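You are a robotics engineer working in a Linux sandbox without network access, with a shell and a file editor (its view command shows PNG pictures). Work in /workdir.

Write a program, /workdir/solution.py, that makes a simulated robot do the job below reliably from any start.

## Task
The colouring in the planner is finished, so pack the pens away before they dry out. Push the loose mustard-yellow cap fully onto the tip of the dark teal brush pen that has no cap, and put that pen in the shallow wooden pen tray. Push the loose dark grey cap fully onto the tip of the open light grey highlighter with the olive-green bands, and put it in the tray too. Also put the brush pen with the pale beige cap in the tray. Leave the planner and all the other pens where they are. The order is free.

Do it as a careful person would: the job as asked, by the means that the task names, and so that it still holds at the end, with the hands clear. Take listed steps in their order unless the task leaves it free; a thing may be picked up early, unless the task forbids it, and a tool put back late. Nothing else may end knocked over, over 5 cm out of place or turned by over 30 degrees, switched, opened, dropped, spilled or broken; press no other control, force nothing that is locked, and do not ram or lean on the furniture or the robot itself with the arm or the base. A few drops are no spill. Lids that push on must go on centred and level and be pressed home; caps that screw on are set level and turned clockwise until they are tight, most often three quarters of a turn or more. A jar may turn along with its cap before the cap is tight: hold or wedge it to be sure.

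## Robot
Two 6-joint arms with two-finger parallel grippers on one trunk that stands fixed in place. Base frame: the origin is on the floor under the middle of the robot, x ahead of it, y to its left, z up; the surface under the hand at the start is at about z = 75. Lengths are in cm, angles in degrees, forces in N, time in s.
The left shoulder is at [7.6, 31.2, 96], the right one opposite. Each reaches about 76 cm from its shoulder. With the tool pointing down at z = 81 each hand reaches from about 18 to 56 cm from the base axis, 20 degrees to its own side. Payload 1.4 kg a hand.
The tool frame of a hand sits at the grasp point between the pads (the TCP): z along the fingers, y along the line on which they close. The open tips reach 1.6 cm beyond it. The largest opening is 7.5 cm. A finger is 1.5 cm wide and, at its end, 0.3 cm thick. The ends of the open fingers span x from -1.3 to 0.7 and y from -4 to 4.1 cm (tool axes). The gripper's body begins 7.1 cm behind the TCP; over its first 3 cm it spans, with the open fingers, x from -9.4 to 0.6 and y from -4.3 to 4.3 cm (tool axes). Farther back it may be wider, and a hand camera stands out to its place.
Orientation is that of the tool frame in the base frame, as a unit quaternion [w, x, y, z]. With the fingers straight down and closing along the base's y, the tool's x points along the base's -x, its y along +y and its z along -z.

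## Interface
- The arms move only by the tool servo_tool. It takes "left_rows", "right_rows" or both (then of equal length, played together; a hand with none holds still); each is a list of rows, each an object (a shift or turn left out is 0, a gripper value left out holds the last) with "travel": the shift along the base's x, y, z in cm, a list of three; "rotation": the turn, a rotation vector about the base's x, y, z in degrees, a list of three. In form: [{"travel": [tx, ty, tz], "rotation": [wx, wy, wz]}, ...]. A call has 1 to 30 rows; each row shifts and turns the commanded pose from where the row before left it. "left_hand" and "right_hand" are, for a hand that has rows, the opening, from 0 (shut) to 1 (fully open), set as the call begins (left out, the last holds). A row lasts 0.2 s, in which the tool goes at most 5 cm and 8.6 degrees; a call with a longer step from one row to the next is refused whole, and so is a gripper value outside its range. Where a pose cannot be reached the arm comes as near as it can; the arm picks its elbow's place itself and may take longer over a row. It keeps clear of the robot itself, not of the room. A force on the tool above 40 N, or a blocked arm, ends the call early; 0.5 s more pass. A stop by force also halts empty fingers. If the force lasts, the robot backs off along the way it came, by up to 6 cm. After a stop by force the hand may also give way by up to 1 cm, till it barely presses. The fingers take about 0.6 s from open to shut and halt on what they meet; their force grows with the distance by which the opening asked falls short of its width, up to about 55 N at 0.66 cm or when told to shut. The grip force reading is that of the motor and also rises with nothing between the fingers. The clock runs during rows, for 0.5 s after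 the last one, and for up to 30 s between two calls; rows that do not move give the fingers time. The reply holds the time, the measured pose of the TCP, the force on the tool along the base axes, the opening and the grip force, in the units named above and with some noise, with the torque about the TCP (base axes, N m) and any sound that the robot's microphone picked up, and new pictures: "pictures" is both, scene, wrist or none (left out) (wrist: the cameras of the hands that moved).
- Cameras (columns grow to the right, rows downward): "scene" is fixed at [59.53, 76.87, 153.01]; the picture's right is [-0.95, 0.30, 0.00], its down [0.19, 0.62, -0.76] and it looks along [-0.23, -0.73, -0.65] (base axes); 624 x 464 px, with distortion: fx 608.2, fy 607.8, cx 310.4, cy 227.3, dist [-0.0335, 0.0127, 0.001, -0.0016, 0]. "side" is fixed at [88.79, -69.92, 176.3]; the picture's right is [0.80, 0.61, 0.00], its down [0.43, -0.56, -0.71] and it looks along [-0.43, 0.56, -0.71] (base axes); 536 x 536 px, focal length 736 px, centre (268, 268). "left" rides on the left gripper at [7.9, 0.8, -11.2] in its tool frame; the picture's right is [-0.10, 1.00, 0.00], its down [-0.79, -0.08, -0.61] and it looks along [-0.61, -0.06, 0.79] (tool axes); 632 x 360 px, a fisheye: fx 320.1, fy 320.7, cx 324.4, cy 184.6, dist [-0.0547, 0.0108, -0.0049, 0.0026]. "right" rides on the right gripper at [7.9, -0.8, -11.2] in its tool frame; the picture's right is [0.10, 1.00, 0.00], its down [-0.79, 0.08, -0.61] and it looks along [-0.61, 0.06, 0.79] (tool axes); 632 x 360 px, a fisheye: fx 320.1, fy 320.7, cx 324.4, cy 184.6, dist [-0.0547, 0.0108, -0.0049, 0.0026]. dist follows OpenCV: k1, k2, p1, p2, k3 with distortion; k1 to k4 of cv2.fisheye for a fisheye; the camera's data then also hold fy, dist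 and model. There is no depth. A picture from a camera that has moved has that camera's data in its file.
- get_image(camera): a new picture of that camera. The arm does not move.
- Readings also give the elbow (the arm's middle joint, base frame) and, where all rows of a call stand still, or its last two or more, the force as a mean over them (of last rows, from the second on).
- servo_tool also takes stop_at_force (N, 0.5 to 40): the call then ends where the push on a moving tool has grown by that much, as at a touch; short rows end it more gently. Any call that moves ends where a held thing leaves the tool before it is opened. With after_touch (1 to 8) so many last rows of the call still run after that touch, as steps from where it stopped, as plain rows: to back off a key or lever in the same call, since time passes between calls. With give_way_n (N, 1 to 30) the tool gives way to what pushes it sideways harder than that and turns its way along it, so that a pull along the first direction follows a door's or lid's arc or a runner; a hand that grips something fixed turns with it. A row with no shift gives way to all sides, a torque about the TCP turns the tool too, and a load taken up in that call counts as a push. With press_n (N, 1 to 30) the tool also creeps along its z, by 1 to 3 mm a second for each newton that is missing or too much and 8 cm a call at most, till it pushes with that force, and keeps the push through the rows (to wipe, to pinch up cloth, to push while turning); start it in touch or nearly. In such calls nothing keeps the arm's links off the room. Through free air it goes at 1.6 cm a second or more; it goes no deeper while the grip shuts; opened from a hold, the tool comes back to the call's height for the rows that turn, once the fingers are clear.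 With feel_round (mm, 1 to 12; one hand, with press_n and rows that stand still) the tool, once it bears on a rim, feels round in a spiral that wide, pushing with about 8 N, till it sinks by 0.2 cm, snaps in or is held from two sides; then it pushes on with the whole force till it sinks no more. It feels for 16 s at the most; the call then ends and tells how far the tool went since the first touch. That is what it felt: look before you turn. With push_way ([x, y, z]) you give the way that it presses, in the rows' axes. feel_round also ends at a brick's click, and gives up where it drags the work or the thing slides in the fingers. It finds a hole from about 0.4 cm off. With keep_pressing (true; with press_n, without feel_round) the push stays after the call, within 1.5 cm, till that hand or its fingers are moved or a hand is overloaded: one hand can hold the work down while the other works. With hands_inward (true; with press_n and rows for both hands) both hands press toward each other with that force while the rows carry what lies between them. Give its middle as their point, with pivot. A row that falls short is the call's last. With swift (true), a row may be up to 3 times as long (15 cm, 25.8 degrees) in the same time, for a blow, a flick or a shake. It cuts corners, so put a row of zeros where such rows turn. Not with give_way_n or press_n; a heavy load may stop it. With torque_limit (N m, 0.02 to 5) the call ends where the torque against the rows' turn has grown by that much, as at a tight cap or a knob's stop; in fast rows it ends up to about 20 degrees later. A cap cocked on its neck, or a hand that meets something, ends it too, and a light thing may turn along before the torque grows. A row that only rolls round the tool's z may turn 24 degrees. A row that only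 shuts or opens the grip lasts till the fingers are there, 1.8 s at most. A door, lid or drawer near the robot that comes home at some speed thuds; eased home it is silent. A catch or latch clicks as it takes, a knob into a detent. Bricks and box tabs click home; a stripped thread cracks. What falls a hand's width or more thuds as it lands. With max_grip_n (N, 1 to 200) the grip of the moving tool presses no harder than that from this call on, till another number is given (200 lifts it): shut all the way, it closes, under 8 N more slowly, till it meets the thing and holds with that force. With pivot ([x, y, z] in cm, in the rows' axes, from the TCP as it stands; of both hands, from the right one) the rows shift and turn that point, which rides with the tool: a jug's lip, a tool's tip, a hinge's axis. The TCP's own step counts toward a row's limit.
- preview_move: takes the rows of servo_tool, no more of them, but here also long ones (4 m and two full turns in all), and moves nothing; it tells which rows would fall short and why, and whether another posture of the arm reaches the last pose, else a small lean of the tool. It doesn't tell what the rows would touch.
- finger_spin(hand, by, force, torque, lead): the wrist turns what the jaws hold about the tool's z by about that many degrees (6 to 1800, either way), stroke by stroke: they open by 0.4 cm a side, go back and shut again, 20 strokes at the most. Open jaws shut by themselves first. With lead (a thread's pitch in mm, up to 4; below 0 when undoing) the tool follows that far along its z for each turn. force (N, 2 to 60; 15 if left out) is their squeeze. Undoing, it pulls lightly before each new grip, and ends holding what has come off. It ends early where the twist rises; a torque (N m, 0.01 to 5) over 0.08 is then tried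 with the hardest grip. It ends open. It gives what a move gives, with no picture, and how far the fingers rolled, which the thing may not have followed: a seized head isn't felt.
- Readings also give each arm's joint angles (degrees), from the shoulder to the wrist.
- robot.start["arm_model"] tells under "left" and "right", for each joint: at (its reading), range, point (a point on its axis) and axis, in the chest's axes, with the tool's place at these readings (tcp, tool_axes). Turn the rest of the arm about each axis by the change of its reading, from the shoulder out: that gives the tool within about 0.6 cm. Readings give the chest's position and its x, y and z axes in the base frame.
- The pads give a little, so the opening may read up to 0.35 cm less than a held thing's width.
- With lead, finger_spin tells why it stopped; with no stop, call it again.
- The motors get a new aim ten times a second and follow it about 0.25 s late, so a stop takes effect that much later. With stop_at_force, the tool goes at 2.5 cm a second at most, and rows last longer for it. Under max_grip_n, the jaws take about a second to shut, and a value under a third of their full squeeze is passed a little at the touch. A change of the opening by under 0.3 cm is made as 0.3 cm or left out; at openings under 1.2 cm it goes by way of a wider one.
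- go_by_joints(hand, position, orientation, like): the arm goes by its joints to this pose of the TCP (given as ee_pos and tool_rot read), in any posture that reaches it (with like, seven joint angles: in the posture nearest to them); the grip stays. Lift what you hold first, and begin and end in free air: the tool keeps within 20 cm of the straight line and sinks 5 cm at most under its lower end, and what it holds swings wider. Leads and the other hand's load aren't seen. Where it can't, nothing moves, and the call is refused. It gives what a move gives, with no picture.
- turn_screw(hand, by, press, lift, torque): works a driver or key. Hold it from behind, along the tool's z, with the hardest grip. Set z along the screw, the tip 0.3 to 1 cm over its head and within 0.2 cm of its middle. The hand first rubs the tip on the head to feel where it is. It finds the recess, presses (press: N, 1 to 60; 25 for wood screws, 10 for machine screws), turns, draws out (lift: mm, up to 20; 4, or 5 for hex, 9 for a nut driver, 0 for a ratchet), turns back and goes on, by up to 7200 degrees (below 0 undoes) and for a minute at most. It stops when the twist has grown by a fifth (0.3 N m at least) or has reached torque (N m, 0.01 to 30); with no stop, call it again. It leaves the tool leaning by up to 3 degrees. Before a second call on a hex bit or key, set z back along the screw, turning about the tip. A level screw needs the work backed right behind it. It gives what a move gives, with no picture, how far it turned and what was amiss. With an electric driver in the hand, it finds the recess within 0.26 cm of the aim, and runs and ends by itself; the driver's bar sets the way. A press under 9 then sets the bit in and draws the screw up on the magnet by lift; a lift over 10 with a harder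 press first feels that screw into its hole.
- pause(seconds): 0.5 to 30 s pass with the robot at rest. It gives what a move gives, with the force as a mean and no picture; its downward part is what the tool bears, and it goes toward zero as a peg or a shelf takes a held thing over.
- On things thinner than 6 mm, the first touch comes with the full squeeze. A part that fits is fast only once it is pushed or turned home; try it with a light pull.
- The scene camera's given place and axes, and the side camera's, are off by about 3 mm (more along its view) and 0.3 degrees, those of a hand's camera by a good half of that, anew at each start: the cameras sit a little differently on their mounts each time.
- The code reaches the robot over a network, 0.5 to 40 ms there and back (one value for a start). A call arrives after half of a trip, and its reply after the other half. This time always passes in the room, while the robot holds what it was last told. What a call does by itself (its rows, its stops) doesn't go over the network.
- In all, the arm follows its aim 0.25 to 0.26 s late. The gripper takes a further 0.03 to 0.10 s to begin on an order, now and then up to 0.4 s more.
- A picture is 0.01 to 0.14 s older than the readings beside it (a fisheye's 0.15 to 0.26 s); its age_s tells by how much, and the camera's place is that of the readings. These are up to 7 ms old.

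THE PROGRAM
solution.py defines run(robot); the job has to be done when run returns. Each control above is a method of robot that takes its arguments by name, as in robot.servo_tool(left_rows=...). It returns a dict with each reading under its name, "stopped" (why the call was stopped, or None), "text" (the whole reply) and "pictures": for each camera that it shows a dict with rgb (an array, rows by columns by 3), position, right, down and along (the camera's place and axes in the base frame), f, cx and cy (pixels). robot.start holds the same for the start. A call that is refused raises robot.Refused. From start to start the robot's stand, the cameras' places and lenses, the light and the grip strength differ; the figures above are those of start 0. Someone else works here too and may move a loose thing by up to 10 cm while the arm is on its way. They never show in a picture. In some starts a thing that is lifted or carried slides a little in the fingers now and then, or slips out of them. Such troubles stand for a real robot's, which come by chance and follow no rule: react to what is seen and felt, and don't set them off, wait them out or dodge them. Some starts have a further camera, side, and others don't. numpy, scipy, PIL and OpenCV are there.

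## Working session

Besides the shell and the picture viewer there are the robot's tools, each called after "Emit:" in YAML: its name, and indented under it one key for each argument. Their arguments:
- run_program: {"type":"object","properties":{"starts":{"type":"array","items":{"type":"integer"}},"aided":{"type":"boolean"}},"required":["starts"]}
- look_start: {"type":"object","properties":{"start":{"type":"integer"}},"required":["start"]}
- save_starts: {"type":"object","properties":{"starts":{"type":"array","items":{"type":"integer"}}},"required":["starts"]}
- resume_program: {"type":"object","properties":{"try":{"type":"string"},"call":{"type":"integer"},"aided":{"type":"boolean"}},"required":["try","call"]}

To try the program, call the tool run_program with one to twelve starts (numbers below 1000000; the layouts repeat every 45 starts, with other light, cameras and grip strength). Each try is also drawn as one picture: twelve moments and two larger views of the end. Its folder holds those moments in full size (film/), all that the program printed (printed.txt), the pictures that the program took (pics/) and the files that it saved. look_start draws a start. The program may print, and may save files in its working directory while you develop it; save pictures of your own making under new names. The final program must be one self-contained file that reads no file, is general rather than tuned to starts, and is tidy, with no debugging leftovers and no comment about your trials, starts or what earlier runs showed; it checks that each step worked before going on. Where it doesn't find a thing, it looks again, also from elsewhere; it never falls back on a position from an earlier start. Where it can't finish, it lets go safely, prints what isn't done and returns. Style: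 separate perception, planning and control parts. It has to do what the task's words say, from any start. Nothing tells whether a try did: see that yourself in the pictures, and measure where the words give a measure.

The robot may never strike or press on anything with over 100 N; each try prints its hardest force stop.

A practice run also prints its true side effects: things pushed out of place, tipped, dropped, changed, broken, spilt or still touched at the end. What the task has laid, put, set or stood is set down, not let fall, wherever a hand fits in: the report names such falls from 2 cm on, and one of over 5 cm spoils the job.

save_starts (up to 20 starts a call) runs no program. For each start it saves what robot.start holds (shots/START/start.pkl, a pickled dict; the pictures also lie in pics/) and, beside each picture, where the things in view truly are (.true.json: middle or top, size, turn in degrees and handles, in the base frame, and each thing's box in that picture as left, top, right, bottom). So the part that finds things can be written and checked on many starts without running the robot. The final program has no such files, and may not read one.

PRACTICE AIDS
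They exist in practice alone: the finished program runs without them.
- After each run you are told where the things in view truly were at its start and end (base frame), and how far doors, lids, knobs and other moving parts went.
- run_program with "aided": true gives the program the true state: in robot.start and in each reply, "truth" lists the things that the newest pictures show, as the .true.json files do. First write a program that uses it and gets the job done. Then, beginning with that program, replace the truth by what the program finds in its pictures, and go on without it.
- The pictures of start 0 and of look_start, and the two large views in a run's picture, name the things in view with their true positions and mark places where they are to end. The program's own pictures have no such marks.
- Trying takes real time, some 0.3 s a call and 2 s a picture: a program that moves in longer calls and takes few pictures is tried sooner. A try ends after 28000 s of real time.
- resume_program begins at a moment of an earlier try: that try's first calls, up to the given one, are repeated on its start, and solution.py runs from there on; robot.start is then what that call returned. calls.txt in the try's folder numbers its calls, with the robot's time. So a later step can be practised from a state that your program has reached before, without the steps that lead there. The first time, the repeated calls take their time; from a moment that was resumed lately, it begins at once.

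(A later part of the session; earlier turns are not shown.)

```bash
cd /workdir; cat src/a_geometry.py
```

```text
"""Cap the open brush pen and the highlighter, and pack them and the beige-capped pen into the tray.

Lengths are in cm, angles in degrees, forces in N.  The parts, in order:
geometry and models, perception, planning, control, and the job itself.
"""

import copy
import itertools
from dataclasses import dataclass

import cv2
import numpy as np
from scipy import ndimage
from scipy.spatial.transform import Rotation

# ======================================================================
# Geometry and models
# ======================================================================

TABLE_Z = 75.0
UP = np.array([0.0, 0.0, 1.0])
DOWN = np.array([1e-4, 0.0, -1.0])  # a hair off plumb, so that it has a heading


def norm(v):
    return np.linalg.norm(v, axis=-1)


def unit(v):
    v = np.asarray(v, float)
    return v / norm(v)[..., None]


def dot(a, b):
    return (a * b).sum(-1)


def apply(matrix, v):
    return (matrix @ np.asarray(v, float)[..., None])[..., 0]


def angle_between(a, b):
    return np.degrees(np.arccos(np.clip(dot(unit(a), unit(b)), -1, 1)))


def turn_about(axis, degrees):
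    """Rotation matrices about one axis, for any array of angles."""
    cross = np.cross(np.eye(3), axis)
    a = np.radians(degrees)[..., None, None]
    return np.eye(3) + np.sin(a) * cross + (1 - np.cos(a)) * (cross @ cross)


def turn(vector):
    return Rotation.from_rotvec(vector, degrees=True).as_matrix()


def turn_vector(matrix):
    return Rotation.from_matrix(matrix).as_rotvec(degrees=True)


def direction(heading, rise=0.0):
    h, r = np.broadcast_arrays(np.radians(heading), np.radians(rise))
    return np.stack([np.cos(h) * np.cos(r), np.sin(h) * np.cos(r), np.sin(r)], -1)


def heading_of(v):
    return np.degrees(np.arctan2(v[..., 1], v[..., 0]))


def hand_axes(way, roll=0.0, lean=0.0):
    """Tool axes with the camera toward `way` and the fingers down, then rolled
    about that way and leant away from the camera's side."""
    way = unit(way)
    across = unit(np.cross(way, UP))
    upright = np.stack([way, across, np.cross(way, across)], -1)
    return upright @ turn_about([1, 0, 0], roll) @ turn_about([0, 1, 0], lean)


def grid(*axes):
    """All combinations of the given values, as flat arrays."""
    return [a.ravel() for a in np.meshgrid(*[np.asarray(a, float) for a in axes], indexing="ij")]


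class Kinematics:
    """One arm's chain.  `error` holds what calibration finds: six joint offsets,
    a shift and a tilt of the arm's foot, and a shift of the lens on the hand."""

    READINGS = [0, 1, 3, 4, 5, 6]
    STIFFNESS = np.array([80.0, 80.0, 80.0, 10.0, 10.0, 10.0])  # N m / rad
    USUAL_ERROR = np.array([0, 0, 0.4, 0, 0, 0, 0, 0, -0.14, 0, -0.86, 0, 0, 0])

    def __init__(self, start, side):
        model = start["arm_model"][side]
        chest, origin = np.array(start["chest axes"]).T, np.array(start["chest position"])
        self.side = side
        self.error = self.USUAL_ERROR.copy()
        self.rest = np.array(model["at"])[self.READINGS]
        self.points = np.array(model["point"])[self.READINGS] @ chest.T + origin
        self.axes = unit(np.array(model["axis"])[self.READINGS] @ chest.T)
        self.tcp = chest @ np.array(model["tcp"]) + origin
        self.tool = Rotation.from_matrix(chest @ np.array(model["tool_axes"]).T).as_matrix()

        tcp, tool, joints, axes = self.chain(np.array([0.0, 0.0, 90.0, 90.0, 90.0, 0.0]))
        upper, fore = joints[2] - joints[1], joints[3] - joints[2]
        self.foot = np.array([joints[0, 0], joints[0, 1], joints[1, 2]])
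        self.shoulder = joints[1, 0] - joints[0, 0]
        self.lengths = np.hypot(upper[0], upper[2]), np.hypot(fore[0], fore[2]), joints[3, 2] - joints[4, 2]
        self.straight = np.degrees(np.arctan2(fore[2], fore[0]))
        self.wrist = tool.T @ (np.array([joints[5, 0], joints[5, 1], joints[4, 2]]) - tcp)
        self.signs = np.sign([axes[0, 2], axes[4, 0], axes[5, 2]])
        self.low, self.high = np.array(model["range"], float)[self.READINGS].T
        self.high[0] = 85
        self.low[2], self.high[2] = self.straight + 15, 160
        self.low[4], self.high[4] = self.low[4] + 15, self.high[4] - 15

    def chain(self, q):
        """TCP, tool axes, joint points and joint axes, as the motors read them."""
        axes_now, shift = np.broadcast_to(np.eye(3), q.shape[:-1] + (3, 3)), 0.0
        points, axes = [], []
        for i, (point, axis) in enumerate(zip(self.points, self.axes)):
            points.append(axes_now @ point + shift)
            axes.append(axes_now @ axis)
            axes_now = axes_now @ turn_about(axis, q[..., i] - self.rest[i])
            shift = points[-1] - axes_now @ point
        return axes_now @ self.tcp + shift, axes_now @ self.tool, np.stack(points, -2), np.stack(axes, -2)

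    def read_joints(self, tcp, tool):
        """Joint angles for a pose as the motors read it."""
        upper, fore, link = self.lengths
        wrist = tcp + tool @ self.wrist - self.foot
        azimuth = heading_of(wrist)
        out, across = direction(azimuth), direction(azimuth + 90)
        x, z = tool[..., 0], tool[..., 2]
        sway = np.arcsin(np.clip(dot(z, across), -1, 1))
        pitch = np.arctan2(dot(z, out), z[..., 2]) % (2 * np.pi)
        home = np.cos(pitch)[..., None] * out - np.sin(pitch)[..., None] * UP
        spin = np.arctan2(-dot(np.cross(home, x), z), dot(home, x))
        reach = norm(wrist[..., :2]) - link * np.sin(pitch) - self.shoulder
        height = wrist[..., 2] - link * np.cos(pitch)
        bend = np.arccos(np.clip((reach**2 + height**2 - upper**2 - fore**2) / (2 * upper * fore), -1, 1))
        lift = np.degrees(np.arctan2(reach, height) - np.arctan2(fore * np.sin(bend), upper + fore * np.cos(bend)))
        elbow = np.degrees(bend) + self.straight
        return np.stack([self.signs[0] * azimuth, lift, elbow, np.degrees(pitch) - lift - elbow,
                         90 + self.signs[1] * np.degrees(sway), self.signs[2] * np.degrees(spin)], -1)

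    def sag(self, q):
        """How far the joints yield to the arm's own weight, unseen by the motors."""
        upper, fore, pitch = np.moveaxis(np.radians(np.cumsum(q[..., 1:4], -1) - [0, self.straight, 0]), -1, 0)
        none = np.zeros_like(fore)
        return np.stack([none, 0.47 * np.sin(upper), 0.3 * np.sin(fore), 0.63 * np.sin(pitch),
                         -0.27 * np.cos(np.radians(q[..., 4])) * np.cos(pitch), none], -1)

    def pose(self, q, error=None):
        """True TCP and tool axes at these joint readings."""
        error = self.error if error is None else error
        tcp, tool, _, _ = self.chain(q + error[:6] + self.sag(q))
        tilt = turn([error[9], error[10], 0.0])
        return self.foot + error[6:9] + (tcp - self.foot) @ tilt.T, tilt @ tool

    def joints(self, tcp, tool):
        """Joint readings that truly put the tool there."""
        tilt = turn([self.error[9], self.error[10], 0.0])
        tcp = self.foot + (np.asarray(tcp, float) - self.foot - self.error[6:9]) @ tilt
        q = self.read_joints(tcp, tilt.T @ tool) - self.error[:6]
        return q - self.sag(q - self.sag(q))

    def margin(self, q):
        """Degrees left to the nearest joint limit or stretched posture; below 0 out of reach."""
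        bent = np.minimum(q[..., 2], q[..., 2] + self.error[2]) - self.low[2]
        return np.minimum(np.minimum(q - self.low, self.high - q).min(-1), bent)

    def strain(self, q, force, at):
        """How far beyond q the soft joints must be aimed to exert this force at that point."""
        _, _, points, axes = self.chain(q)
        torque = dot(np.cross(axes, (at[..., None, :] - points) / 100), force[..., None, :])
        return np.degrees(torque / self.STIFFNESS)

    def body(self, q):
        """Centres of the balls (radii: BODY_RADII) that enclose the hand and the arm."""
        tcp, tool = self.pose(q)
        _, _, points, axes = self.chain(q + self.error[:6])
        points = points + self.error[6:9]
        hand = tcp[..., None, :] + HAND_BALLS[:, :3] @ np.swapaxes(tool, -1, -2)
        motor = hand[..., -1, :] + 6.0 * self.signs[1] * axes[..., 4, :]
        links = [points[..., end, :] + share * (points[..., end - 1, :] - points[..., end, :])
                 for end in (3, 2) for share in np.linspace(0, 0.8, 5)]
        return np.concatenate([hand, np.stack([motor] + links, -2)], -2)


# Balls round the hand in tool axes (x, y, z, radius): fingers, palm, camera, wrist.
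HAND_BALLS = np.array([
    [0.0, 0, 0.7, 0.9], [-0.9, 0, -1.6, 1.9], [-1.7, 0, -4.6, 3.1],
    [-1.5, 2.5, -8.2, 2.8], [-1.5, -2.5, -8.2, 2.8], [-7.3, 2.5, -8.2, 2.8], [-7.3, -2.5, -8.2, 2.8],
    [9.4, 0, -12.2, 2.4], [4.0, 0, -13.3, 1.6], [-4.4, 0, -12.5, 3.4], [-4.4, 0, -16.6, 3.4]])
FINGER_BALLS = 3
BODY_RADII = np.r_[HAND_BALLS[:, 3], 4.0, 4.8, 4.0, 4.0, 4.0, 4.0, 5.0, 4.4, 4.4, 4.4, 4.4]
PLATFORM = np.array([[-10.0, -43.3, 79.8], [16.4, 43.3, 85.9]])


@dataclass(eq=False)
class Kind:
    """How a pen or cap looks, by the distance back from its front (the tip, the mouth, or a capped pen's cap).

    grip:    where the pads hold it best
    outline: (from, to, radius at each, +1 where it is bluer than wood, -1 where yellower)
    steps:   (place, radius, sign of the change in blueness going back, whether it is an end)
    colours: (from, to, colour)
    darkness: how much being darker than wood counts as being bluer
    """

    name: str
    length: float
    radius: float
    grip: float
    outline: tuple
    steps: tuple
    colours: tuple
    darkness: float = 0.0

    def under(self, cap, depth, name):
        """This pen with the cap pushed `depth` onto it."""
        shift = cap.length - depth
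        outline = [(cap.length - b, cap.length - a, rb, ra, sign) for a, b, ra, rb, sign in cap.outline]
        outline += [(a + shift, b + shift, *rest) for a, b, *rest in self.outline if a > depth]
        steps = [(cap.length - s, r, -sign, end) for s, r, sign, end in cap.steps if s > 0]
        steps += [(s + shift, *rest) for s, *rest in self.steps if s > depth + 0.4]
        colours = [(a + shift, b + shift, colour) for a, b, colour in self.colours if a > depth]
        colours += [(cap.length - b, cap.length - a, colour) for a, b, colour in cap.colours if a > 0]
        length = self.length + shift
        return Kind(name, length, self.radius, 0.42 * length, tuple(outline), tuple(steps), tuple(colours), cap.darkness / 2)


BRUSH_PEN = Kind(
    "open brush pen", 17.9, 0.5, 4.9,
    ((1.15, 2.2, 0.23, 0.41, 1), (2.3, 3.7, 0.42, 0.42, 1), (3.95, 14.4, 0.5, 0.5, 1), (14.5, 17.6, 0.5, 0.42, 1)),
    ((0.95, 0.2, 1, False), (17.9, 0.42, -1, True)),
    ((7.0, 11.0, "teal"), (15.0, 17.4, "teal"), (1.9, 3.6, "teal"), (-1.6, -0.4, "wood"), (-0.2, 0.5, "warm"),
     (18.6, 19.0, "warm")))
MUSTARD_CAP = Kind(
    "mustard cap", 4.8, 0.61, 4.0,
    ((0.2, 1.5, 0.65, 0.65, 1), (1.95, 4.55, 0.65, 0.63, -1)),
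    ((0.0, 0.62, 1, True), (1.7, 0.62, -1, False), (4.8, 0.6, 1, True)),
    ((0.45, 1.25, "teal"), (2.3, 4.3, "mustard"), (-1.5, -0.7, "warm"), (5.5, 6.0, "warm")))
BEIGE_CAP = Kind(
    "beige cap", 4.8, 0.61, 4.0, MUSTARD_CAP.outline[:1], MUSTARD_CAP.steps[:2],
    ((0.45, 1.25, "teal"), (2.4, 4.2, "beige")))
HIGHLIGHTER = Kind(
    "open highlighter", 12.4, 0.55, 4.3,
    ((0.75, 1.55, 0.3, 0.43, 1), (1.65, 2.3, 0.45, 0.45, 1), (5.3, 11.9, 0.55, 0.55, 1)),
    ((0.5, 0.25, 1, False), (2.7, 0.55, -1, False), (3.22, 0.55, 1, False), (3.63, 0.55, -1, False),
     (4.15, 0.55, 1, False), (4.56, 0.55, -1, False), (5.08, 0.55, 1, False), (12.4, 0.3, -1, True)),
    ((5.5, 11.8, "light"), (2.8, 5.0, "banded"), (1.1, 2.3, "light"), (-1.3, -0.4, "warm"), (13.1, 13.6, "warm")))
GREY_CAP = Kind(
    "grey cap", 3.6, 0.55, 2.75,
    ((0.2, 2.45, 0.55, 0.55, 1), (3.2, 3.45, 0.55, 0.55, 1)),
    ((0.0, 0.55, 1, True), (3.6, 0.5, -1, True)),
    ((0.5, 3.2, "dark"), (-1.6, -0.9, "warm"), (4.5, 5.2, "warm")), 0.45)


class Pair:
    """An open pen, its cap, how deep the tip goes in, and the two as one."""

    def __init__(self, pen, cap, depth, name):
        self.pen, self.cap, self.depth = pen, cap, depth
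        self.capped = pen.under(cap, depth, name)


PAIRS = (Pair(HIGHLIGHTER, GREY_CAP, 2.4, "capped highlighter"), Pair(BRUSH_PEN, MUSTARD_CAP, 3.8, "capped brush pen"))
BEIGE_PEN = BRUSH_PEN.under(BEIGE_CAP, 3.8, "beige-capped pen")


@dataclass
class Rod:
    """A pen or cap in place: its front, and the way that the front points.  Both may be arrays of places."""

    kind: Kind
    front: np.ndarray
    way: np.ndarray

    def at(self, back):
        return self.front - np.asarray(back, float)[..., None] * self.way

    def along(self, back):
        return self.front[..., None, :] - np.asarray(back, float)[:, None] * self.way[..., None, :]

    def spine(self, count=7):
        return self.along(np.linspace(0, self.kind.length, count))

    @property
    def middle(self):
        return self.at(self.kind.length / 2)

    @property
    def standing(self):
        return np.all(self.way[..., 2] < -0.9)

    @property
    def as_array(self):
        return Rod(self.kind, self.front[None], self.way[None])

    @property
    def pad_place(self):
        """For a rod in tool axes: how far behind its front the pads hold it."""
        return (self.front - UP) @ self.way

    @property
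    def centred(self):
        """For a rod in tool axes: its place once the pads have closed on it."""
        way = unit(self.way * [1, 0, 1])
        return Rod(self.kind, self.at(self.pad_place) * [1, 0, 1] + self.pad_place * way, way)

    def pick(self, index):
        return Rod(self.kind, self.front[index], self.way[index])

    def distance(self, points):
        """The level distance from the rod's surface to each point."""
        offset, run = (points - self.front)[..., :2], -self.kind.length * self.way[:2]
        share = np.clip(offset @ run / (run @ run + 1e-9), 0, 1)
        return norm(offset - share[..., None] * run) - self.kind.radius

    def in_hand(self, tcp, tool):
        return Rod(self.kind, (self.front - tcp) @ tool, self.way @ tool)

    def carried(self, tcp, tool):
        return Rod(self.kind, tcp + apply(tool, self.front), apply(tool, self.way))


@dataclass
class Tray:
    """The pen tray: its middle on the table, the heading along which pens lie in it,
    and how far to the left of its middle the row of pens begins that lay in it already."""

    middle: np.ndarray
    heading: float
    edge: float = 0.0

    INNER = np.array([9.9, 12.0])
    WALL = 0.5
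    FLOOR_Z = TABLE_Z + 0.5
    RIM_Z = TABLE_Z + 1.6

    @property
    def axes(self):
        return direction([self.heading, self.heading + 90])

    @property
    def frame(self):
        return np.r_[self.middle, TABLE_Z], turn_about(UP, np.float64(self.heading))

    def local(self, points):
        return (points[..., :2] - self.middle) @ self.axes[:, :2].T

    def point(self, along, across, z):
        return np.r_[self.middle, z] + np.stack(np.broadcast_arrays(along, across), -1) @ self.axes

    def inside(self, points):
        """How far within the walls the points are; below 0 outside."""
        return (self.INNER - np.abs(self.local(points))).min(-1)

    def taken(self, points):
        return (self.inside(points) > -self.WALL) & (self.local(points)[..., 1] > self.edge - 0.3)
```

```bash
cd /workdir; cat src/d_planning.py
```

```text
# ======================================================================
# Planning
# ======================================================================

HOVER = 4.3
CLEAR_Z = TABLE_Z + 4.4
TIP_X, TIP_Z = 0.72, 1.57
PICK_ROLLS = np.array([-10.0, 0.0, 10.0])
PUT_ROLLS = np.array([-15.0, -8.0, 0.0, 8.0, 15.0])
REGRIP_COST = 4.0


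def holding_pose(held, rod, roll):
    """The TCP and tool axes that bring a rod in the hand to this place, with the hand rolled about it."""
    fingers = unit(UP - held.way * held.way[2])
    tool = hand_axes(rod.way, roll) @ np.array([held.way, np.cross(fingers, held.way), fingers])
    return rod.front - tool @ held.front, tool


def to_base(tcp, tool, points):
    return tcp[..., None, :] + points @ np.swapaxes(tool, -1, -2)


def fingertips(tcp, tool, opening):
    return to_base(tcp, tool, np.transpose(grid([-TIP_X, TIP_X], np.array([-1, 1]) * (opening / 2 + 0.15), [TIP_Z])))


def lowest(tcp, tool, held, opening):
    """The height of the lowest point of a hand and its load."""
    low = (to_base(tcp, tool, HAND_BALLS[:, :3])[..., 2] - HAND_BALLS[:, 3]).min(-1)
    low = np.minimum(low, fingertips(tcp, tool, opening)[..., 2].min(-1))
    return low if held is None else np.minimum(low, held.carried(tcp, tool).spine(2)[..., 2].min(-1) - held.kind.radius)


def figure(kin, q, held):
    """Centres and radii of balls round an arm and its load."""
    if held is None:
        return kin.body(q), BODY_RADII
    return np.concatenate([kin.body(q), held.carried(*kin.pose(q)).spine(9)], -2), np.r_[BODY_RADII, np.full(9, 0.8)]


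def gap_between(centres, radii, others, other_radii):
    gaps = norm(centres[..., :, None, :] - others[..., None, :, :]) - radii[:, None] - other_radii
    return gaps.min((-1, -2))


def gap_to_room(scene, centres, radii, ignoring=None):
    """How far balls stay from the robot's platform and from caps that stand upright."""
    gaps = norm(np.maximum(np.maximum(PLATFORM[0] - centres, centres - PLATFORM[1]), 0))
    for rod in scene.rods.values():
        if rod.standing and rod.kind is not ignoring:
            gaps = np.minimum(gaps, norm(centres - rod.at(rod.kind.length - 0.5)) - 1.2)
    return (gaps - radii).min(-1)


def penalty(value, least, weight):
    """A cost that rises as a margin shrinks, and is endless below the least one allowed."""
    return np.where(value > least, weight / np.maximum(value, least), np.inf)


def posture_cost(scene, kin, tcp, tool, ignoring):
    """How near each pose comes to the arm's limits and to the room; endless if it cannot be taken."""
    margin = np.minimum(kin.margin(kin.joints(tcp, tool)), kin.margin(kin.joints(tcp + HOVER * UP, tool)))
    cost, fine = np.full(margin.shape, np.inf), margin > 3
    balls = HAND_BALLS[FINGER_BALLS:]
    centres = to_base(tcp[fine], tool[fine], balls[:, :3])
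    above = (centres[..., 2] - balls[:, 3]).min(-1) - Tray.RIM_Z
    beside = np.minimum(*[gap_to_room(scene, centres + lift * UP, balls[:, 3], ignoring) for lift in (0, HOVER)])
    cost[fine] = penalty(margin[fine] - 2, 1, 8) + penalty(np.minimum(above, beside), 0.6, 1)
    return cost


def reach(scene, kin, held, places, rolls):
    """For a rod in the hand and each of an array of resting places: the cost, and the hand's best roll."""
    if places.standing:
        rolls = np.arange(-180.0, 180, 10)
    tcp, tool = holding_pose(held, Rod(held.kind, places.front[:, None], places.way[:, None]), rolls)
    cost = posture_cost(scene, kin, tcp, tool, held.kind) + (0 if places.standing else (rolls / 15) ** 2)
    room = np.maximum(scene.room(places.at(held.pad_place), held.kind), 0.2)
    return cost.min(1) + 1 / room + 10 * np.maximum(1.3 - room, 0), rolls[cost.argmin(1)]


def resting_pose(scene, held, place, roll):
    """The pose of a hand whose load is at a resting place, with the fingertips not below the floor."""
    tcp, tool = holding_pose(held, place, roll)
    tips = fingertips(tcp, tool, 2 * held.kind.radius)[:, 2].min()
    return tcp + max(scene.floor(place.middle) - tips, 0) * UP, tool


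def resting_places(scene, kind, middles, ways):
    """Places for a lying rod, and the least room along each."""
    middles = middles * [1, 1, 0] + (scene.floor(middles) + kind.radius)[:, None] * UP
    places = Rod(kind, middles + ways * kind.length / 2, ways)
    return places, scene.room(places.spine(int(kind.length) + 1), kind).min(1)


def staging_places(scene, rod, upright):
    """Free places at which to put a thing down for another grip, and a cost for each."""
    kind = rod.kind
    x, y, heading = grid(np.arange(20, 52, 2), np.arange(-38, 39, 2), [0] if upright else np.arange(0, 360, 20))
    if upright:
        places = Rod(kind, np.c_[x, y, np.full(len(x), TABLE_Z)], np.tile(DOWN, (len(x), 1)))
        room = np.where(scene.tray.inside(places.front) < 0, scene.room(places.front, kind) - 1.5, 0)
    else:
        places, room = resting_places(scene, kind, np.c_[x, y, 0 * x], direction(heading))
    cost = penalty(np.minimum(room, 4), 1.7, 4) + 0.02 * norm(places.middle - rod.middle) + 3 * upright
    free = np.isfinite(cost)
    return places.pick(free), cost[free]


def tray_places(scene, kind):
    """Free places for a pen in the tray, and a cost for each that spreads three pens evenly."""
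    tray, wall = scene.tray, -Tray.INNER[1]
    slots = wall + (tray.edge - wall) * np.array([0.22, 0.5, 0.78])
    slack = np.clip(Tray.INNER[0] - kind.length / 2 - 1.5, 0, 2)
    along, across, sense = grid(np.unique([-slack, 0, slack]), np.linspace(slots[0] - 0.7, slots[2] + 0.7, 21), [-1, 1])
    places, _ = resting_places(scene, kind, tray.point(along, across, 0), sense[:, None] * tray.axes[0])
    room = scene.room(places.along(np.linspace(2.5, kind.length - 2.5, 7)), kind).min(1)
    return places, penalty(room, 0.9, 1) + 3 * np.abs(across[:, None] - slots).min(1) + 0.1 * np.abs(along)


def dipped(place, end, shift):
    """A pen over its place, shifted toward its front (end 1) or its rear (-1), with that end dipped to the floor."""
    half, way = place.kind.length / 2, unit(place.way - 0.085 * end * UP)
    middle = place.middle + end * shift * place.way + (half * abs(way[2]) + 0.15) * UP
    return Rod(place.kind, middle + half * way, way)


@dataclass
class Hold:
    """A way to take a thing: the arm, the thing's place in the hand, and a cost for the hand's lean."""

    arm: object
    held: Rod
    cost: float


def holds_for(arms, kind, upright):
    """The holds worth trying."""
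    for arm in arms:
        if upright:
            for lean in (50, 60):
                way = direction(0, lean)
                yield Hold(arm, Rod(kind, 0.8 * UP + (kind.length - 0.55) * way, way), (lean - 50) / 20)
            continue
        backs = {kind.grip, kind.length / 2} | ({0.7 * kind.length} if kind.length > 10 else set())
        for back, sense, lean in zip(*grid(sorted(backs), [1, -1], [-33, -24, -12, 0, 12])):
            way = direction(0, lean)
            depth = TIP_Z + (TIP_X * abs(way[2]) - kind.radius) / way[0]
            yield Hold(arm, Rod(kind, depth * UP + back * sense * way, sense * way), (lean / 30) ** 2)


def capping_cost(held, pair):
    """How well a hold suits pushing the cap on: the front must be free, and on the camera's side of the hand."""
    back = held.pad_place
    least, most = (pair.depth + 0.85, held.kind.grip + 1.2) if held.kind is pair.pen else (1.9, held.kind.length)
    fits = held.kind in (pair.pen, pair.cap) and held.way[0] > 0 and least < back < most
    return 2 * abs(back - held.kind.grip) if fits else np.inf


@dataclass
class Step:
    """The next hold for a thing.  With `places` it is to be put down again; `onward` is the cost from each."""

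    cost: float
    hold: Hold
    places: Rod = None
    onward: np.ndarray = None


class Routes:
    """What it costs to take a resting thing with each hold, where it is and at each place where it could be put."""

    def __init__(self, scene, arms, rod, scatter):
        self.scene, self.holds = scene, list(holds_for(arms, rod.kind, rod.standing))
        self.places, self.place_cost = staging_places(scene, rod, rod.standing)
        self.now = scatter(self.costs(rod.as_array)[:, 0] + [hold.cost for hold in self.holds])
        self.staged = None

    def costs(self, places):
        return np.array([reach(self.scene, hold.arm.kin, hold.held, places, PICK_ROLLS)[0] for hold in self.holds])

    def best(self, wish):
        """The first step of the cheapest route to a hold, each of which `wish` gives a cost."""
        goal = value = np.array([wish(hold) for hold in self.holds])
        onward = None
        if (self.now + goal).min() > REGRIP_COST + 2 and len(self.place_cost):
            if self.staged is None:
                self.staged = self.costs(self.places)
            leaning = np.array([hold.cost for hold in self.holds])
            for _ in range(2):
                onward = (self.staged + (value + leaning)[:, None]).min(0) + self.place_cost + REGRIP_COST
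                value = np.minimum(goal, (self.staged + onward).min(1))
        best = (self.now + value).argmin()
        staging = (self.places, onward) if value[best] < goal[best] else ()
        return Step(self.now[best] + value[best], self.holds[best], *staging)


MEETING_ROLLS = np.arange(-70.0, 71, 10)
PUSH = 18.0
MOST_LAG = 9.4  # the servo takes an arm for blocked whose TCP is much farther behind its aim
STAND_OFF = 2.5


@dataclass
class Meeting:
    """Where pen and cap are brought together: the pen's tip, its direction, and the rolls of both hands.
    The pen's hand has role 0, the cap's has role 1."""

    tip: np.ndarray
    way: np.ndarray
    rolls: tuple

    def push(self, role):
        return self.way * (1 - 2 * role)

    def pose(self, held, role, gap=0.0):
        """A hand's pose with its load's front this far short of the meeting point."""
        return holding_pose(held, Rod(held.kind, self.tip - gap * self.push(role), self.push(role)), self.rolls[role])


def pushing_cost(scene, arm, meeting, role, gap):
    """The cost of each of an array of meetings for one arm: its limits, the strain of the push,
    the height, and whether its camera sees the meeting against bare wood."""
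    kin, (tcp, tool) = arm.kin, meeting.pose(arm.held, role, gap)
    q = kin.joints(tcp, tool)
    cost = np.full(q.shape[:-1], np.inf)
    fine = kin.margin(q) > 6
    tcp, tool, q = tcp[fine], tool[fine], q[fine]
    way, tip = (np.broadcast_to(v, fine.shape + (3,))[fine] for v in (meeting.push(role), meeting.tip))
    aim = q + kin.strain(q, PUSH * way, tip)
    aimed = kin.pose(aim)
    eye = to_base(tcp + gap * way, tool, np.array([[7.9, 0, -11.2]]))
    rays = tip[:, None] + np.array([-4.0, -2, 0, 2, 4])[:, None] * way[:, None] - eye
    behind = eye + rays * (TABLE_Z - eye[..., 2:]) / np.minimum(rays[..., 2:], -1e-3)
    ends = tcp, tcp - (STAND_OFF + 1 - gap) * role * way
    cost[fine] = (np.maximum(*[posture_cost(scene, kin, end, tool, None) for end in ends])
                  + penalty(kin.margin(aim), 3, 6) + penalty(MOST_LAG - norm(aimed[0] - tcp), 0.1, 2)
                  + penalty(gap_to_room(scene, to_base(*aimed, HAND_BALLS[:, :3]), HAND_BALLS[:, 3]), 1.2, 2)
                  + penalty(np.minimum(*[lowest(end, tool, arm.held, 3.0) for end in ends]) - Tray.RIM_Z, 1.0, 1)
                  + (np.abs(aim - q).max(-1) / 16) ** 4 + np.clip(1.5 - scene.room(behind), 0, 1.5).sum(-1))
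    return cost


def plan_meeting(scene, arms, pair, scatter):
    """The best meeting for the pen's arm and the cap's arm, or None."""
    x, y, z, heading, rise = grid(np.arange(22, 47, 3), np.arange(-30, 31, 3), TABLE_Z + np.array([4.6, 7]),
                                  np.arange(0, 360, 15), [-15, 0, 15])
    free = scene.room(np.c_[x, y, z]) > 2.5
    tips, ways, gaps = np.c_[x, y, z][free], direction(heading, rise)[free], (0.0, -pair.depth)
    everywhere = Meeting(tips[:, None], ways[:, None], (MEETING_ROLLS,) * 2)
    costs = [pushing_cost(scene, arm, everywhere, role, gaps[role]) for role, arm in enumerate(arms)]

    sample = Meeting(np.zeros(3), direction(0), (MEETING_ROLLS[:, None], MEETING_ROLLS[None]))
    hands = [to_base(*sample.pose(arm.held, role, gaps[role]), HAND_BALLS[:, :3]) for role, arm in enumerate(arms)]
    apart = np.abs(MEETING_ROLLS[:, None] + MEETING_ROLLS)
    together = penalty(gap_between(hands[0], HAND_BALLS[:, 3], hands[1], HAND_BALLS[:, 3]), 0.3, 1)
    together += np.where(apart >= 50, ((apart - 90) / 25) ** 2, np.inf)

    usable = np.flatnonzero(np.isfinite(costs[0].min(1) + costs[1].min(1)))
    total = (costs[0] + scatter(0.3 * (tips[:, 2:] - TABLE_Z)))[usable, :, None] + costs[1][usable, None] + together
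    ranked = np.argsort(total, axis=None)[:min(3000, np.isfinite(total).sum())]
    meetings = (Meeting(tips[usable[place]], ways[usable[place]], (MEETING_ROLLS[first], MEETING_ROLLS[second]))
                for place, first, second in zip(*np.unravel_index(ranked, total.shape)))
    meetings = itertools.islice((meeting for meeting in meetings if arms_stay_apart(arms, meeting, gaps)), 60)
    return next((meeting for meeting in meetings if arms_get_there(scene, arms, meeting)), None)


def arms_stay_apart(arms, meeting, gaps):
    """Whether the arms keep clear of each other at a meeting, and so do the poses that they aim for in the push."""
    bodies = []
    for role, arm in enumerate(arms):
        q = arm.kin.joints(*meeting.pose(arm.held, role, gaps[role]))
        strain = arm.kin.strain(q, PUSH * meeting.push(role), meeting.tip)
        bodies.append(arm.kin.body(q + np.array([0, 0.5, 1.0])[:, None] * strain)[:, FINGER_BALLS:])
    radii = BODY_RADII[FINGER_BALLS:]
    return (gap_between(bodies[0], radii, bodies[1], radii) > [1.0, 0.0, -0.5]).all()


def arms_get_there(scene, arms, meeting):
    """Whether there is a way to a meeting for the pen's arm, and then one for the cap's."""
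    arms = [copy.copy(arm) for arm in arms]
    for role, arm in enumerate(arms):
        goal = arm.kin.joints(*meeting.pose(arm.held, role, role * STAND_OFF))
        if plan_path(scene, arm, arms[1 - role], goal) is None:
            return False
        arm.q = goal
    return True


DETOURS = sorted(np.transpose(grid([0, 3, 6, 10, -4], [0, 2.5, 6, 11], [0, 6, 12])), key=lambda d: np.abs(d) @ [1, 2, 1])


def plan_path(scene, arm, other, goal):
    """Joint angles that lead an arm to `goal` above the things on the table, or None.  The joints turn evenly,
    on a detour outward, upward or to the arm's own side where something is in the way; only near its ends
    may the path be as tight as they are."""
    kin = arm.kin
    length = max(np.abs(goal - arm.q).max() / 6, norm(kin.pose(goal)[0] - arm.pose[0]) / 2.5)
    share = np.linspace(0, 1, int(length) + 3)[:, None]
    plain, tool = kin.pose(arm.q + share * (goal - arm.q))
    ways = np.stack(np.broadcast_arrays(unit((plain - kin.foot) * [1, 1, 0]), UP, [0, arm.sign, 0]), -1)
    obstacle = figure(other.kin, other.q, other.held)
    if gap_between(*figure(kin, goal, arm.held), *obstacle) < 0.3:
        return None
    for detour in DETOURS:
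        tcp = plain + np.sin(np.pi * share) * (ways @ detour)
        tcp[:, 2] += np.maximum(CLEAR_Z - lowest(tcp, tool, arm.held, arm.opening), 0)
        path = kin.joints(tcp, tool)
        balls = figure(kin, path, arm.held)
        slack = np.array([gap_to_room(scene, *balls) - 1.2, gap_between(*balls, *obstacle) - 2.5, kin.margin(path) / 3 - 1])
        near_ends = [slack[:, [end]] - 0.15 + 0.25 * norm(tcp - tcp[end]) for end in (0, -1)]
        if (slack >= np.minimum(np.minimum(*near_ends), 0)).all():
            return np.vstack([path, goal])
    return None
```

```bash
cd /workdir; cat src/f_job.py
```

```text
# ======================================================================
# The job
# ======================================================================

# The left hand's places for looking the table over, as (TCP, heading, roll, lean); the right hand's are mirrored.
SURVEY = (((25, 30, 97), 180, 0, 5), ((38, 26, 96), 180, 0, 0), ((33, 6, 95), 170, 0, 0),
          ((33, -14, 86), 30, -50, 0), ((34, 24, 89), 110, 0, 0), ((47, 22, 91), 175, 0, -15), ((34, 20, 89), 250, 0, 0))
SURVEY_SHIFTS = ((0, 0, 0), (-2, 5, -3), (1, 2, -5), (-1, 10, -2))
ATTEMPTS = 3
ROUNDS = 2
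OVERSHOOT = 0.5
HARDEST_PUSH = 24.0


class Handling:
    """Taking a thing and putting it down, each checked by sight and feel."""

    def __init__(self, rig, scene):
        self.rig, self.scene = rig, scene

    def hover(self, arm, held, place, rolls, opening=None):
        """Bring a hand over the pose in which its load is at a resting place.  Gives the hand's roll."""
        (cost,), (roll,) = reach(self.scene, arm.kin, held, place.as_array, rolls)
        if not np.isfinite(cost):
            raise Trouble(f"the {place.kind.name} is out of the {arm.side} hand's reach there")
        tcp, tool = resting_pose(self.scene, held, place, roll)
        self.rig.stand_by(self.rig.other(arm))
        self.rig.travel(arm, tcp + HOVER * UP, tool, opening)
        return roll

    def spot(self, arm, rod):
        """Look closely at a resting thing and note just where it is."""
        self.scene.rods.pop(rod.kind, None)
        rod, sureness = recognise(rod, self.rig.look(arm))
        if sureness < SURE:
            raise Trouble(f"the {rod.kind.name} does not show where it was")
        self.scene.rods[rod.kind] = rod
        return rod

    def take(self, hold):
        rig, arm, held = self.rig, hold.arm, hold.held
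        rod = self.scene.rods[held.kind]
        roll = self.hover(arm, held, rod, PICK_ROLLS, FULL_OPENING)
        room = self.scene.room(rod.at(held.pad_place), rod.kind)
        for height, opening in ((2.2, 5.0), (1.5, np.clip(2 * room - 1.3, 1.9, 3.2))):
            rod = self.spot(arm, rod)
            tcp, tool = resting_pose(self.scene, held, rod, roll)
            rig.glide(arm, tcp + height * UP, tool, tries=2, tolerance=0.15, opening=opening)
        if rod.standing:
            rig.glide(arm, tcp, tool, tries=2, tolerance=0.15)
        elif rig.touch(arm, tcp - OVERSHOOT * UP, tool)[2] > OVERSHOOT + 0.6:
            raise Trouble(f"the fingers do not get down beside the {rod.kind.name}")
        rig.set_fingers(arm, 0.0)
        arm.held = self.scene.rods.pop(rod.kind).in_hand(tcp, tool).centred
        rig.check_grips()
        rig.shift(arm, HOVER * UP)
        arm.sight_load(rig.look(arm)[0])

    def sight_place(self, arm, place):
        """Look at the load, and make sure that its place is still what it was."""
        view = self.rig.look(arm)[0]
        arm.sight_load(view)
        view.hide_balls(arm.load.spine(25), np.full(25, 0.9))
        if self.scene.tray.inside(place.middle) > 0 and not self.scene.tray_stays(view):
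            raise Trouble("the tray does not show where it was")
        if not is_bare(view, place):
            raise Trouble(f"the place for the {place.kind.name} is not free")

    def tuck(self, arm, place, roll):
        """Dip one end of a pen that only just fits into the tray, and slide it up to the wall,
        so that the other end is sure to clear the rim.  Gives the place that the pen is then over."""
        def pose(end, shift):
            return holding_pose(arm.held, dipped(place, end, shift), roll)

        end = max((1, -1), key=lambda end: arm.kin.margin(arm.kin.joints(*pose(end, 0))))
        tcp, tool = pose(end, -0.7)
        self.rig.glide(arm, tcp + 1.2 * UP, tool)
        for shift in (-0.7, 0.5):
            self.rig.touch(arm, *pose(end, shift))
        return Rod(place.kind, place.at(-0.45 * end), place.way)

    def put(self, arm, place):
        rig = self.rig
        roll = self.hover(arm, arm.held, place, PUT_ROLLS)
        for height in (2.2, 1.7):
            self.sight_place(arm, place)
            tcp, tool = resting_pose(self.scene, arm.held, place, roll)
            rig.glide(arm, tcp + height * UP, tool, tries=2, tolerance=0.12)
        if 0 < self.scene.tray.inside(place.middle) and place.kind.length > 2 * Tray.INNER[0] - 2:
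            place = self.tuck(arm, place, roll)
            tcp, tool = resting_pose(self.scene, arm.held, place, roll)
        if rig.touch(arm, tcp - OVERSHOOT * UP, tool)[2] > OVERSHOOT + 0.65:
            raise Trouble(f"the {place.kind.name} does not go down")
        rig.let_go(arm, 0.8)
        self.scene.rods[place.kind] = place
        rig.shift(arm, HOVER * UP)
        rig.set_fingers(arm, FULL_OPENING)
        self.spot(arm, place)


class Capping:
    """Pushing the cap in one hand onto the pen in the other; the pen's hand ends with the capped pen."""

    def __init__(self, rig, arms, pair, meeting):
        self.rig, self.arms, self.pair, self.meeting = rig, arms, pair, meeting
        self.pen_arm, self.cap_arm = arms
        pen_tcp, cap_tcp = (meeting.pose(arm.held, role)[0] for role, arm in enumerate(arms))
        self.span = (cap_tcp - pen_tcp) @ meeting.way

    @property
    def overlap(self):
        """How far the pen's tip is inside the cap."""
        pen, cap = self.pen_arm.load, self.cap_arm.load
        return (pen.front - cap.front) @ pen.way

    @property
    def miss(self):
        """How far the cap's mouth is off the pen's axis."""
        pen, cap = self.pen_arm.load, self.cap_arm.load
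        return norm(np.cross(cap.front - pen.front, pen.way))

    def sight(self):
        """Note where both cameras show the pen and the cap.  Gives whether they do so plainly."""
        views, depth, plain = self.rig.look(*self.arms), self.overlap, True
        for arm, own, other, covered in zip(self.arms, views, views[::-1], (depth + 0.45, 0.0)):
            if depth < -0.3:
                arm.sight_load(own)
            fit = fit_facing(arm.held, own, other, covered)
            if fit.support > 0.4 and fit.lengths[0] > 0.5:
                arm.held = fit.rod.in_hand(*arm.pose)
            plain &= fit.support > 0.5 and fit.lengths.min() > 0.3
        return plain

    def cap_pose(self, gap):
        """The pose of the cap's hand with the mouth on the pen's axis, this far before its tip."""
        pen = self.pen_arm.load
        self.meeting = Meeting(pen.front, pen.way, self.meeting.rolls)
        return self.meeting.pose(self.cap_arm.held, 1, gap)

    def line_up(self):
        """Bring the cap close before the tip, as true as the cameras tell."""
        for gap in (1.4, 0.65, 0.55, 0.45):
            self.rig.glide(self.cap_arm, *self.cap_pose(gap), tries=3, tolerance=0.2 * gap)
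            if self.sight() and gap < 1 and self.miss < 0.25:
                return

    def thread(self):
        """Slide the cap over the pen's tip in short steps.  Gives whether the tip went in."""
        for gap, tries in ((0.3, 3), (0.0, 2), (-0.35, 1), (-0.75, 1)):
            for _ in range(tries):
                (self.rig.glide if gap > 0 else self.rig.touch)(self.cap_arm, *self.cap_pose(gap))
                if self.miss < 0.14:
                    break
        self.sight()
        if self.miss > 0.42 or self.overlap < 0.3:
            return False
        for depth in np.arange(self.pair.depth - 0.2, 1.0, -0.7)[::-1]:
            self.rig.touch(self.cap_arm, *self.cap_pose(-depth))
        return self.miss < 0.42 and self.overlap > self.pair.depth - 1.5

    def aims(self, rest, force):
        """The arms' aims with which they push toward each other from their postures at rest."""
        return [q + arm.kin.strain(q, force * self.meeting.push(role), self.meeting.tip)
                for role, (arm, q) in enumerate(zip(self.arms, rest))]

    def bearable(self, rest, force):
        """Whether both arms can push with this force."""
        return all(arm.kin.margin(aim) > 0 and norm(arm.kin.pose(aim)[0] - arm.kin.pose(q)[0]) < MOST_LAG
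                   for arm, q, aim in zip(self.arms, rest, self.aims(rest, force)))

    def press(self, rest, force, pace=1.0):
        """Let the hands push toward each other with a force, or pull if it is below 0."""
        self.rig.play({arm: [aim] for arm, aim in zip(self.arms, self.aims(rest, force))}, pace)
        self.rig.check_grips()

    def seat(self):
        """Push harder and harder till the cap snaps home, then try it with a light pull.  Gives whether it is fast."""
        tcp, tool = self.cap_arm.pose
        rest = self.pen_arm.q, self.cap_arm.kin.joints(tcp + (self.pair.depth - self.overlap) * self.meeting.push(1), tool)
        most = max(force for force in np.arange(0, HARDEST_PUSH + 0.1, 0.5) if self.bearable(rest, force))
        self.rig.heard = []
        try:
            for force in np.r_[3, 7, np.arange(10, most, 2), most]:
                self.press(rest, force)
                if self.rig.heard or (force > 5 and self.overlap < self.pair.depth - 0.5):
                    break
            self.press(rest, force / 2)
        finally:
            self.press(rest, 0.0)
        if "snap" not in self.rig.heard:
            return False
        before = self.overlap
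        self.press(rest, -2.5)
        parted = before - self.overlap
        self.press(rest, 0.0)
        return parted < 0.7 and "pop" not in self.rig.heard

    def part(self, gap):
        """Draw the cap's hand straight back along the pen, to about this gap."""
        for _ in range(3):
            way = self.pen_arm.load.way if self.pen_arm.held else self.meeting.way
            short = self.span + gap - (self.cap_arm.pose[0] - self.pen_arm.pose[0]) @ way
            if short > 0.5:
                self.rig.shift(self.cap_arm, short * way)

    def carry_out(self):
        rig, pen_arm, cap_arm = self.rig, self.pen_arm, self.cap_arm
        taken, planned = [arm.held for arm in self.arms], self.meeting
        for role, arm in enumerate(self.arms):
            rig.travel(arm, *planned.pose(arm.held, role, role * STAND_OFF))
        try:
            self.sight()
            rig.glide(pen_arm, *planned.pose(pen_arm.held, 0), tries=2, tolerance=0.3)
            for _ in range(4):
                self.line_up()
                if self.thread() and self.seat():
                    break
                self.part(1.4)
            else:
                raise Trouble(f"the {self.pair.cap.name} does not go on")
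        except Trouble:
            self.part(STAND_OFF)
            raise
        finally:
            for arm, held in zip(self.arms, taken):
                if arm.held:
                    arm.held = Rod(held.kind, held.at(held.pad_place - arm.held.pad_place), held.way)
        pen_arm.held = Rod(self.pair.capped, pen_arm.held.at(self.pair.depth - self.pair.cap.length), pen_arm.held.way)
        rig.let_go(cap_arm, 2.0)
        rig.shift(cap_arm, -3.5 * cap_arm.pose[1][:, 2])


class Job:
    """What to do next, by what is known of the table and what the hands hold."""

    def __init__(self, robot):
        self.scene = Scene()
        self.rig = Rig(robot, self.scene)
        self.handling = Handling(self.rig, self.scene)
        self.surveys, self.setbacks, self.calibrated, self.stale = 0, 0, False, True
        self.capped, self.chance = set(), np.random.default_rng(0)

    @property
    def free_arms(self):
        return [arm for arm in self.rig.arms if not arm.held]

    def holder(self, kind):
        return next((arm for arm in self.rig.arms if arm.held and arm.held.kind is kind), None)

    def scatter(self, costs):
        """Costs with some chance added after setbacks, so that a plan that fails is not tried for ever."""
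        return costs + max(self.setbacks - 1, 0) * self.chance.random(np.shape(costs))

    def survey(self):
        """Look the table over with the empty hands, each time from other places."""
        shift, views = SURVEY_SHIFTS[self.surveys % len(SURVEY_SHIFTS)], []
        self.surveys += 1
        for arm in self.free_arms:
            self.rig.stand_by(self.rig.other(arm))
            for tcp, heading, roll, lean in SURVEY:
                tool = hand_axes(direction(heading * arm.sign), roll * arm.sign, lean)
                self.rig.travel(arm, np.add(tcp, shift) * [1, arm.sign, 1], tool, FULL_OPENING)
                views += self.rig.look(arm)
        if not self.calibrated:
            self.calibrated = calibrate(views) > 300
            if not self.calibrated:
                raise Trouble("the hands' views of the table do not agree")
        kinds = [BEIGE_PEN]
        for pair in PAIRS:
            kinds += [pair.capped] if pair in self.capped else [pair.pen, pair.cap]
        if views:
            self.scene.update(TableMap(views), [kind for kind in kinds if not self.holder(kind)])
        if self.scene.tray is None:
            raise Trouble("the tray is not found")

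    def routes(self, kind):
        if kind not in self.scene.rods:
            raise Trouble(f"the {kind.name} is not found")
        return Routes(self.scene, self.free_arms, self.scene.rods[kind], self.scatter)

    def put_aside(self, arm, places=None, costs=None):
        """Put a hand's load down at the cheapest of these places, or else at a free one near by."""
        if places is None:
            places, costs = staging_places(self.scene, arm.load, arm.held.way[2] > 0.65)
        costs = self.scatter(costs + reach(self.scene, arm.kin, arm.held, places, PUT_ROLLS)[0])
        if not np.isfinite(costs.min(initial=np.inf)):
            raise Trouble(f"there is no place to put the {arm.held.kind.name} down")
        self.handling.put(arm, places.pick(costs.argmin()))

    def advance(self, step):
        if not np.isfinite(step.cost):
            raise Trouble(f"the {step.hold.held.kind.name} cannot be reached")
        self.handling.take(step.hold)
        if step.places is not None:
            self.put_aside(step.hold.arm, step.places, step.onward)

    def cap(self, pair):
        """One step toward a capped pen."""
        arms = self.holder(pair.pen), self.holder(pair.cap)
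        unsuited = [arm for arm in self.rig.arms if arm.held and not np.isfinite(capping_cost(arm.held, pair))]
        if unsuited:
            return self.put_aside(unsuited[0])
        if all(arms):
            self.rig.stand_by(arms[1])
            meeting = plan_meeting(self.scene, arms, pair, self.scatter)
            if meeting is None or self.setbacks % 4 == 3:
                self.setbacks += 1
                return self.put_aside(arms[0])
            try:
                return Capping(self.rig, arms, pair, meeting).carry_out()
            finally:
                if self.holder(pair.capped):
                    self.capped.add(pair)
        missing = [kind for kind in (pair.cap, pair.pen) if not self.holder(kind)]
        if any(arms) and missing[0] not in self.scene.rods:
            self.stale = True
            return self.put_aside(arms[0] or arms[1])
        routes = [self.routes(kind) for kind in missing]
        options = [[route.best(lambda hold: capping_cost(hold.held, pair) if hold.arm is arm else np.inf)
                    for route, arm in zip(routes, order)] for order in (self.free_arms, self.free_arms[::-1])]
        steps = min(options, key=lambda steps: sum(step.cost for step in steps))
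        if any(arms) and not np.isfinite(steps[0].cost):
            return self.put_aside(arms[0] or arms[1])
        self.advance(min(steps, key=lambda step: step.places is None))

    def pack(self, kind):
        """One step toward a capped pen in the tray."""
        strays = [arm for arm in self.rig.arms if arm.held and arm.held.kind is not kind]
        if strays:
            return self.put_aside(strays[0])
        arm, (places, costs) = self.holder(kind), tray_places(self.scene, kind)

        def packing_cost(hold):
            return (reach(self.scene, hold.arm.kin, hold.held, places, PUT_ROLLS)[0] + costs).min()

        if arm is None:
            self.advance(self.routes(kind).best(packing_cost))
        elif np.isfinite(packing_cost(Hold(arm, arm.held, 0))):
            self.put_aside(arm, places, costs)
        else:
            self.put_aside(arm)

    def persist(self, done, step=None):
        """Take steps till something is done, looking the table over anew after each trouble."""
        self.setbacks = 0
        for _ in range(4 * ATTEMPTS):
            try:
                if self.stale:
                    self.rig.recover()
                    self.survey()
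                    self.stale = False
                if done():
                    return
                step()
            except Trouble as trouble:
                print(f"Trouble: {trouble}.")
                self.stale, self.setbacks = True, self.setbacks + 1
                if self.setbacks >= ATTEMPTS:
                    return

    def undone(self):
        """What is left to do, in words."""
        left = [f"the {pair.cap.name} is not on its pen" for pair in PAIRS if pair not in self.capped]
        pens = [pair.capped for pair in PAIRS] + [BEIGE_PEN]
        return left + [f"the {kind.name} is not seen in the tray" for kind in pens if not self.scene.packed(kind)]

    def work(self):
        """Cap and pack the pens, then empty the hands and look the result over."""
        for pair in PAIRS:
            self.persist(lambda: pair in self.capped, lambda: self.cap(pair))
            if pair in self.capped:
                self.persist(lambda: self.scene.packed(pair.capped), lambda: self.pack(pair.capped))
        self.persist(lambda: self.scene.packed(BEIGE_PEN), lambda: self.pack(BEIGE_PEN))
        for arm in self.rig.arms:
            self.persist(lambda: not arm.held, lambda: self.put_aside(arm))
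        self.stale = True
        self.persist(lambda: True)

    def withdraw(self):
        """Let go of anything still held, just above the table, and take the hands clear."""
        for arm in self.rig.arms:
            try:
                if arm.held:
                    self.rig.shift(arm, (TABLE_Z - lowest(*arm.pose, arm.held, arm.opening)) * UP)
                    self.rig.let_go(arm, 1.0)
                    self.rig.shift(arm, HOVER * UP)
                self.rig.stand_by(arm)
            except Trouble as trouble:
                print(f"Trouble: {trouble}.")


def run(robot):
    job = Job(robot)
    for _ in range(ROUNDS):
        job.work()
        if not job.undone():
            break
    job.withdraw()
    print("Not done: " + "; ".join(job.undone()) + "." if job.undone() else "All three pens lie capped in the tray.")
```

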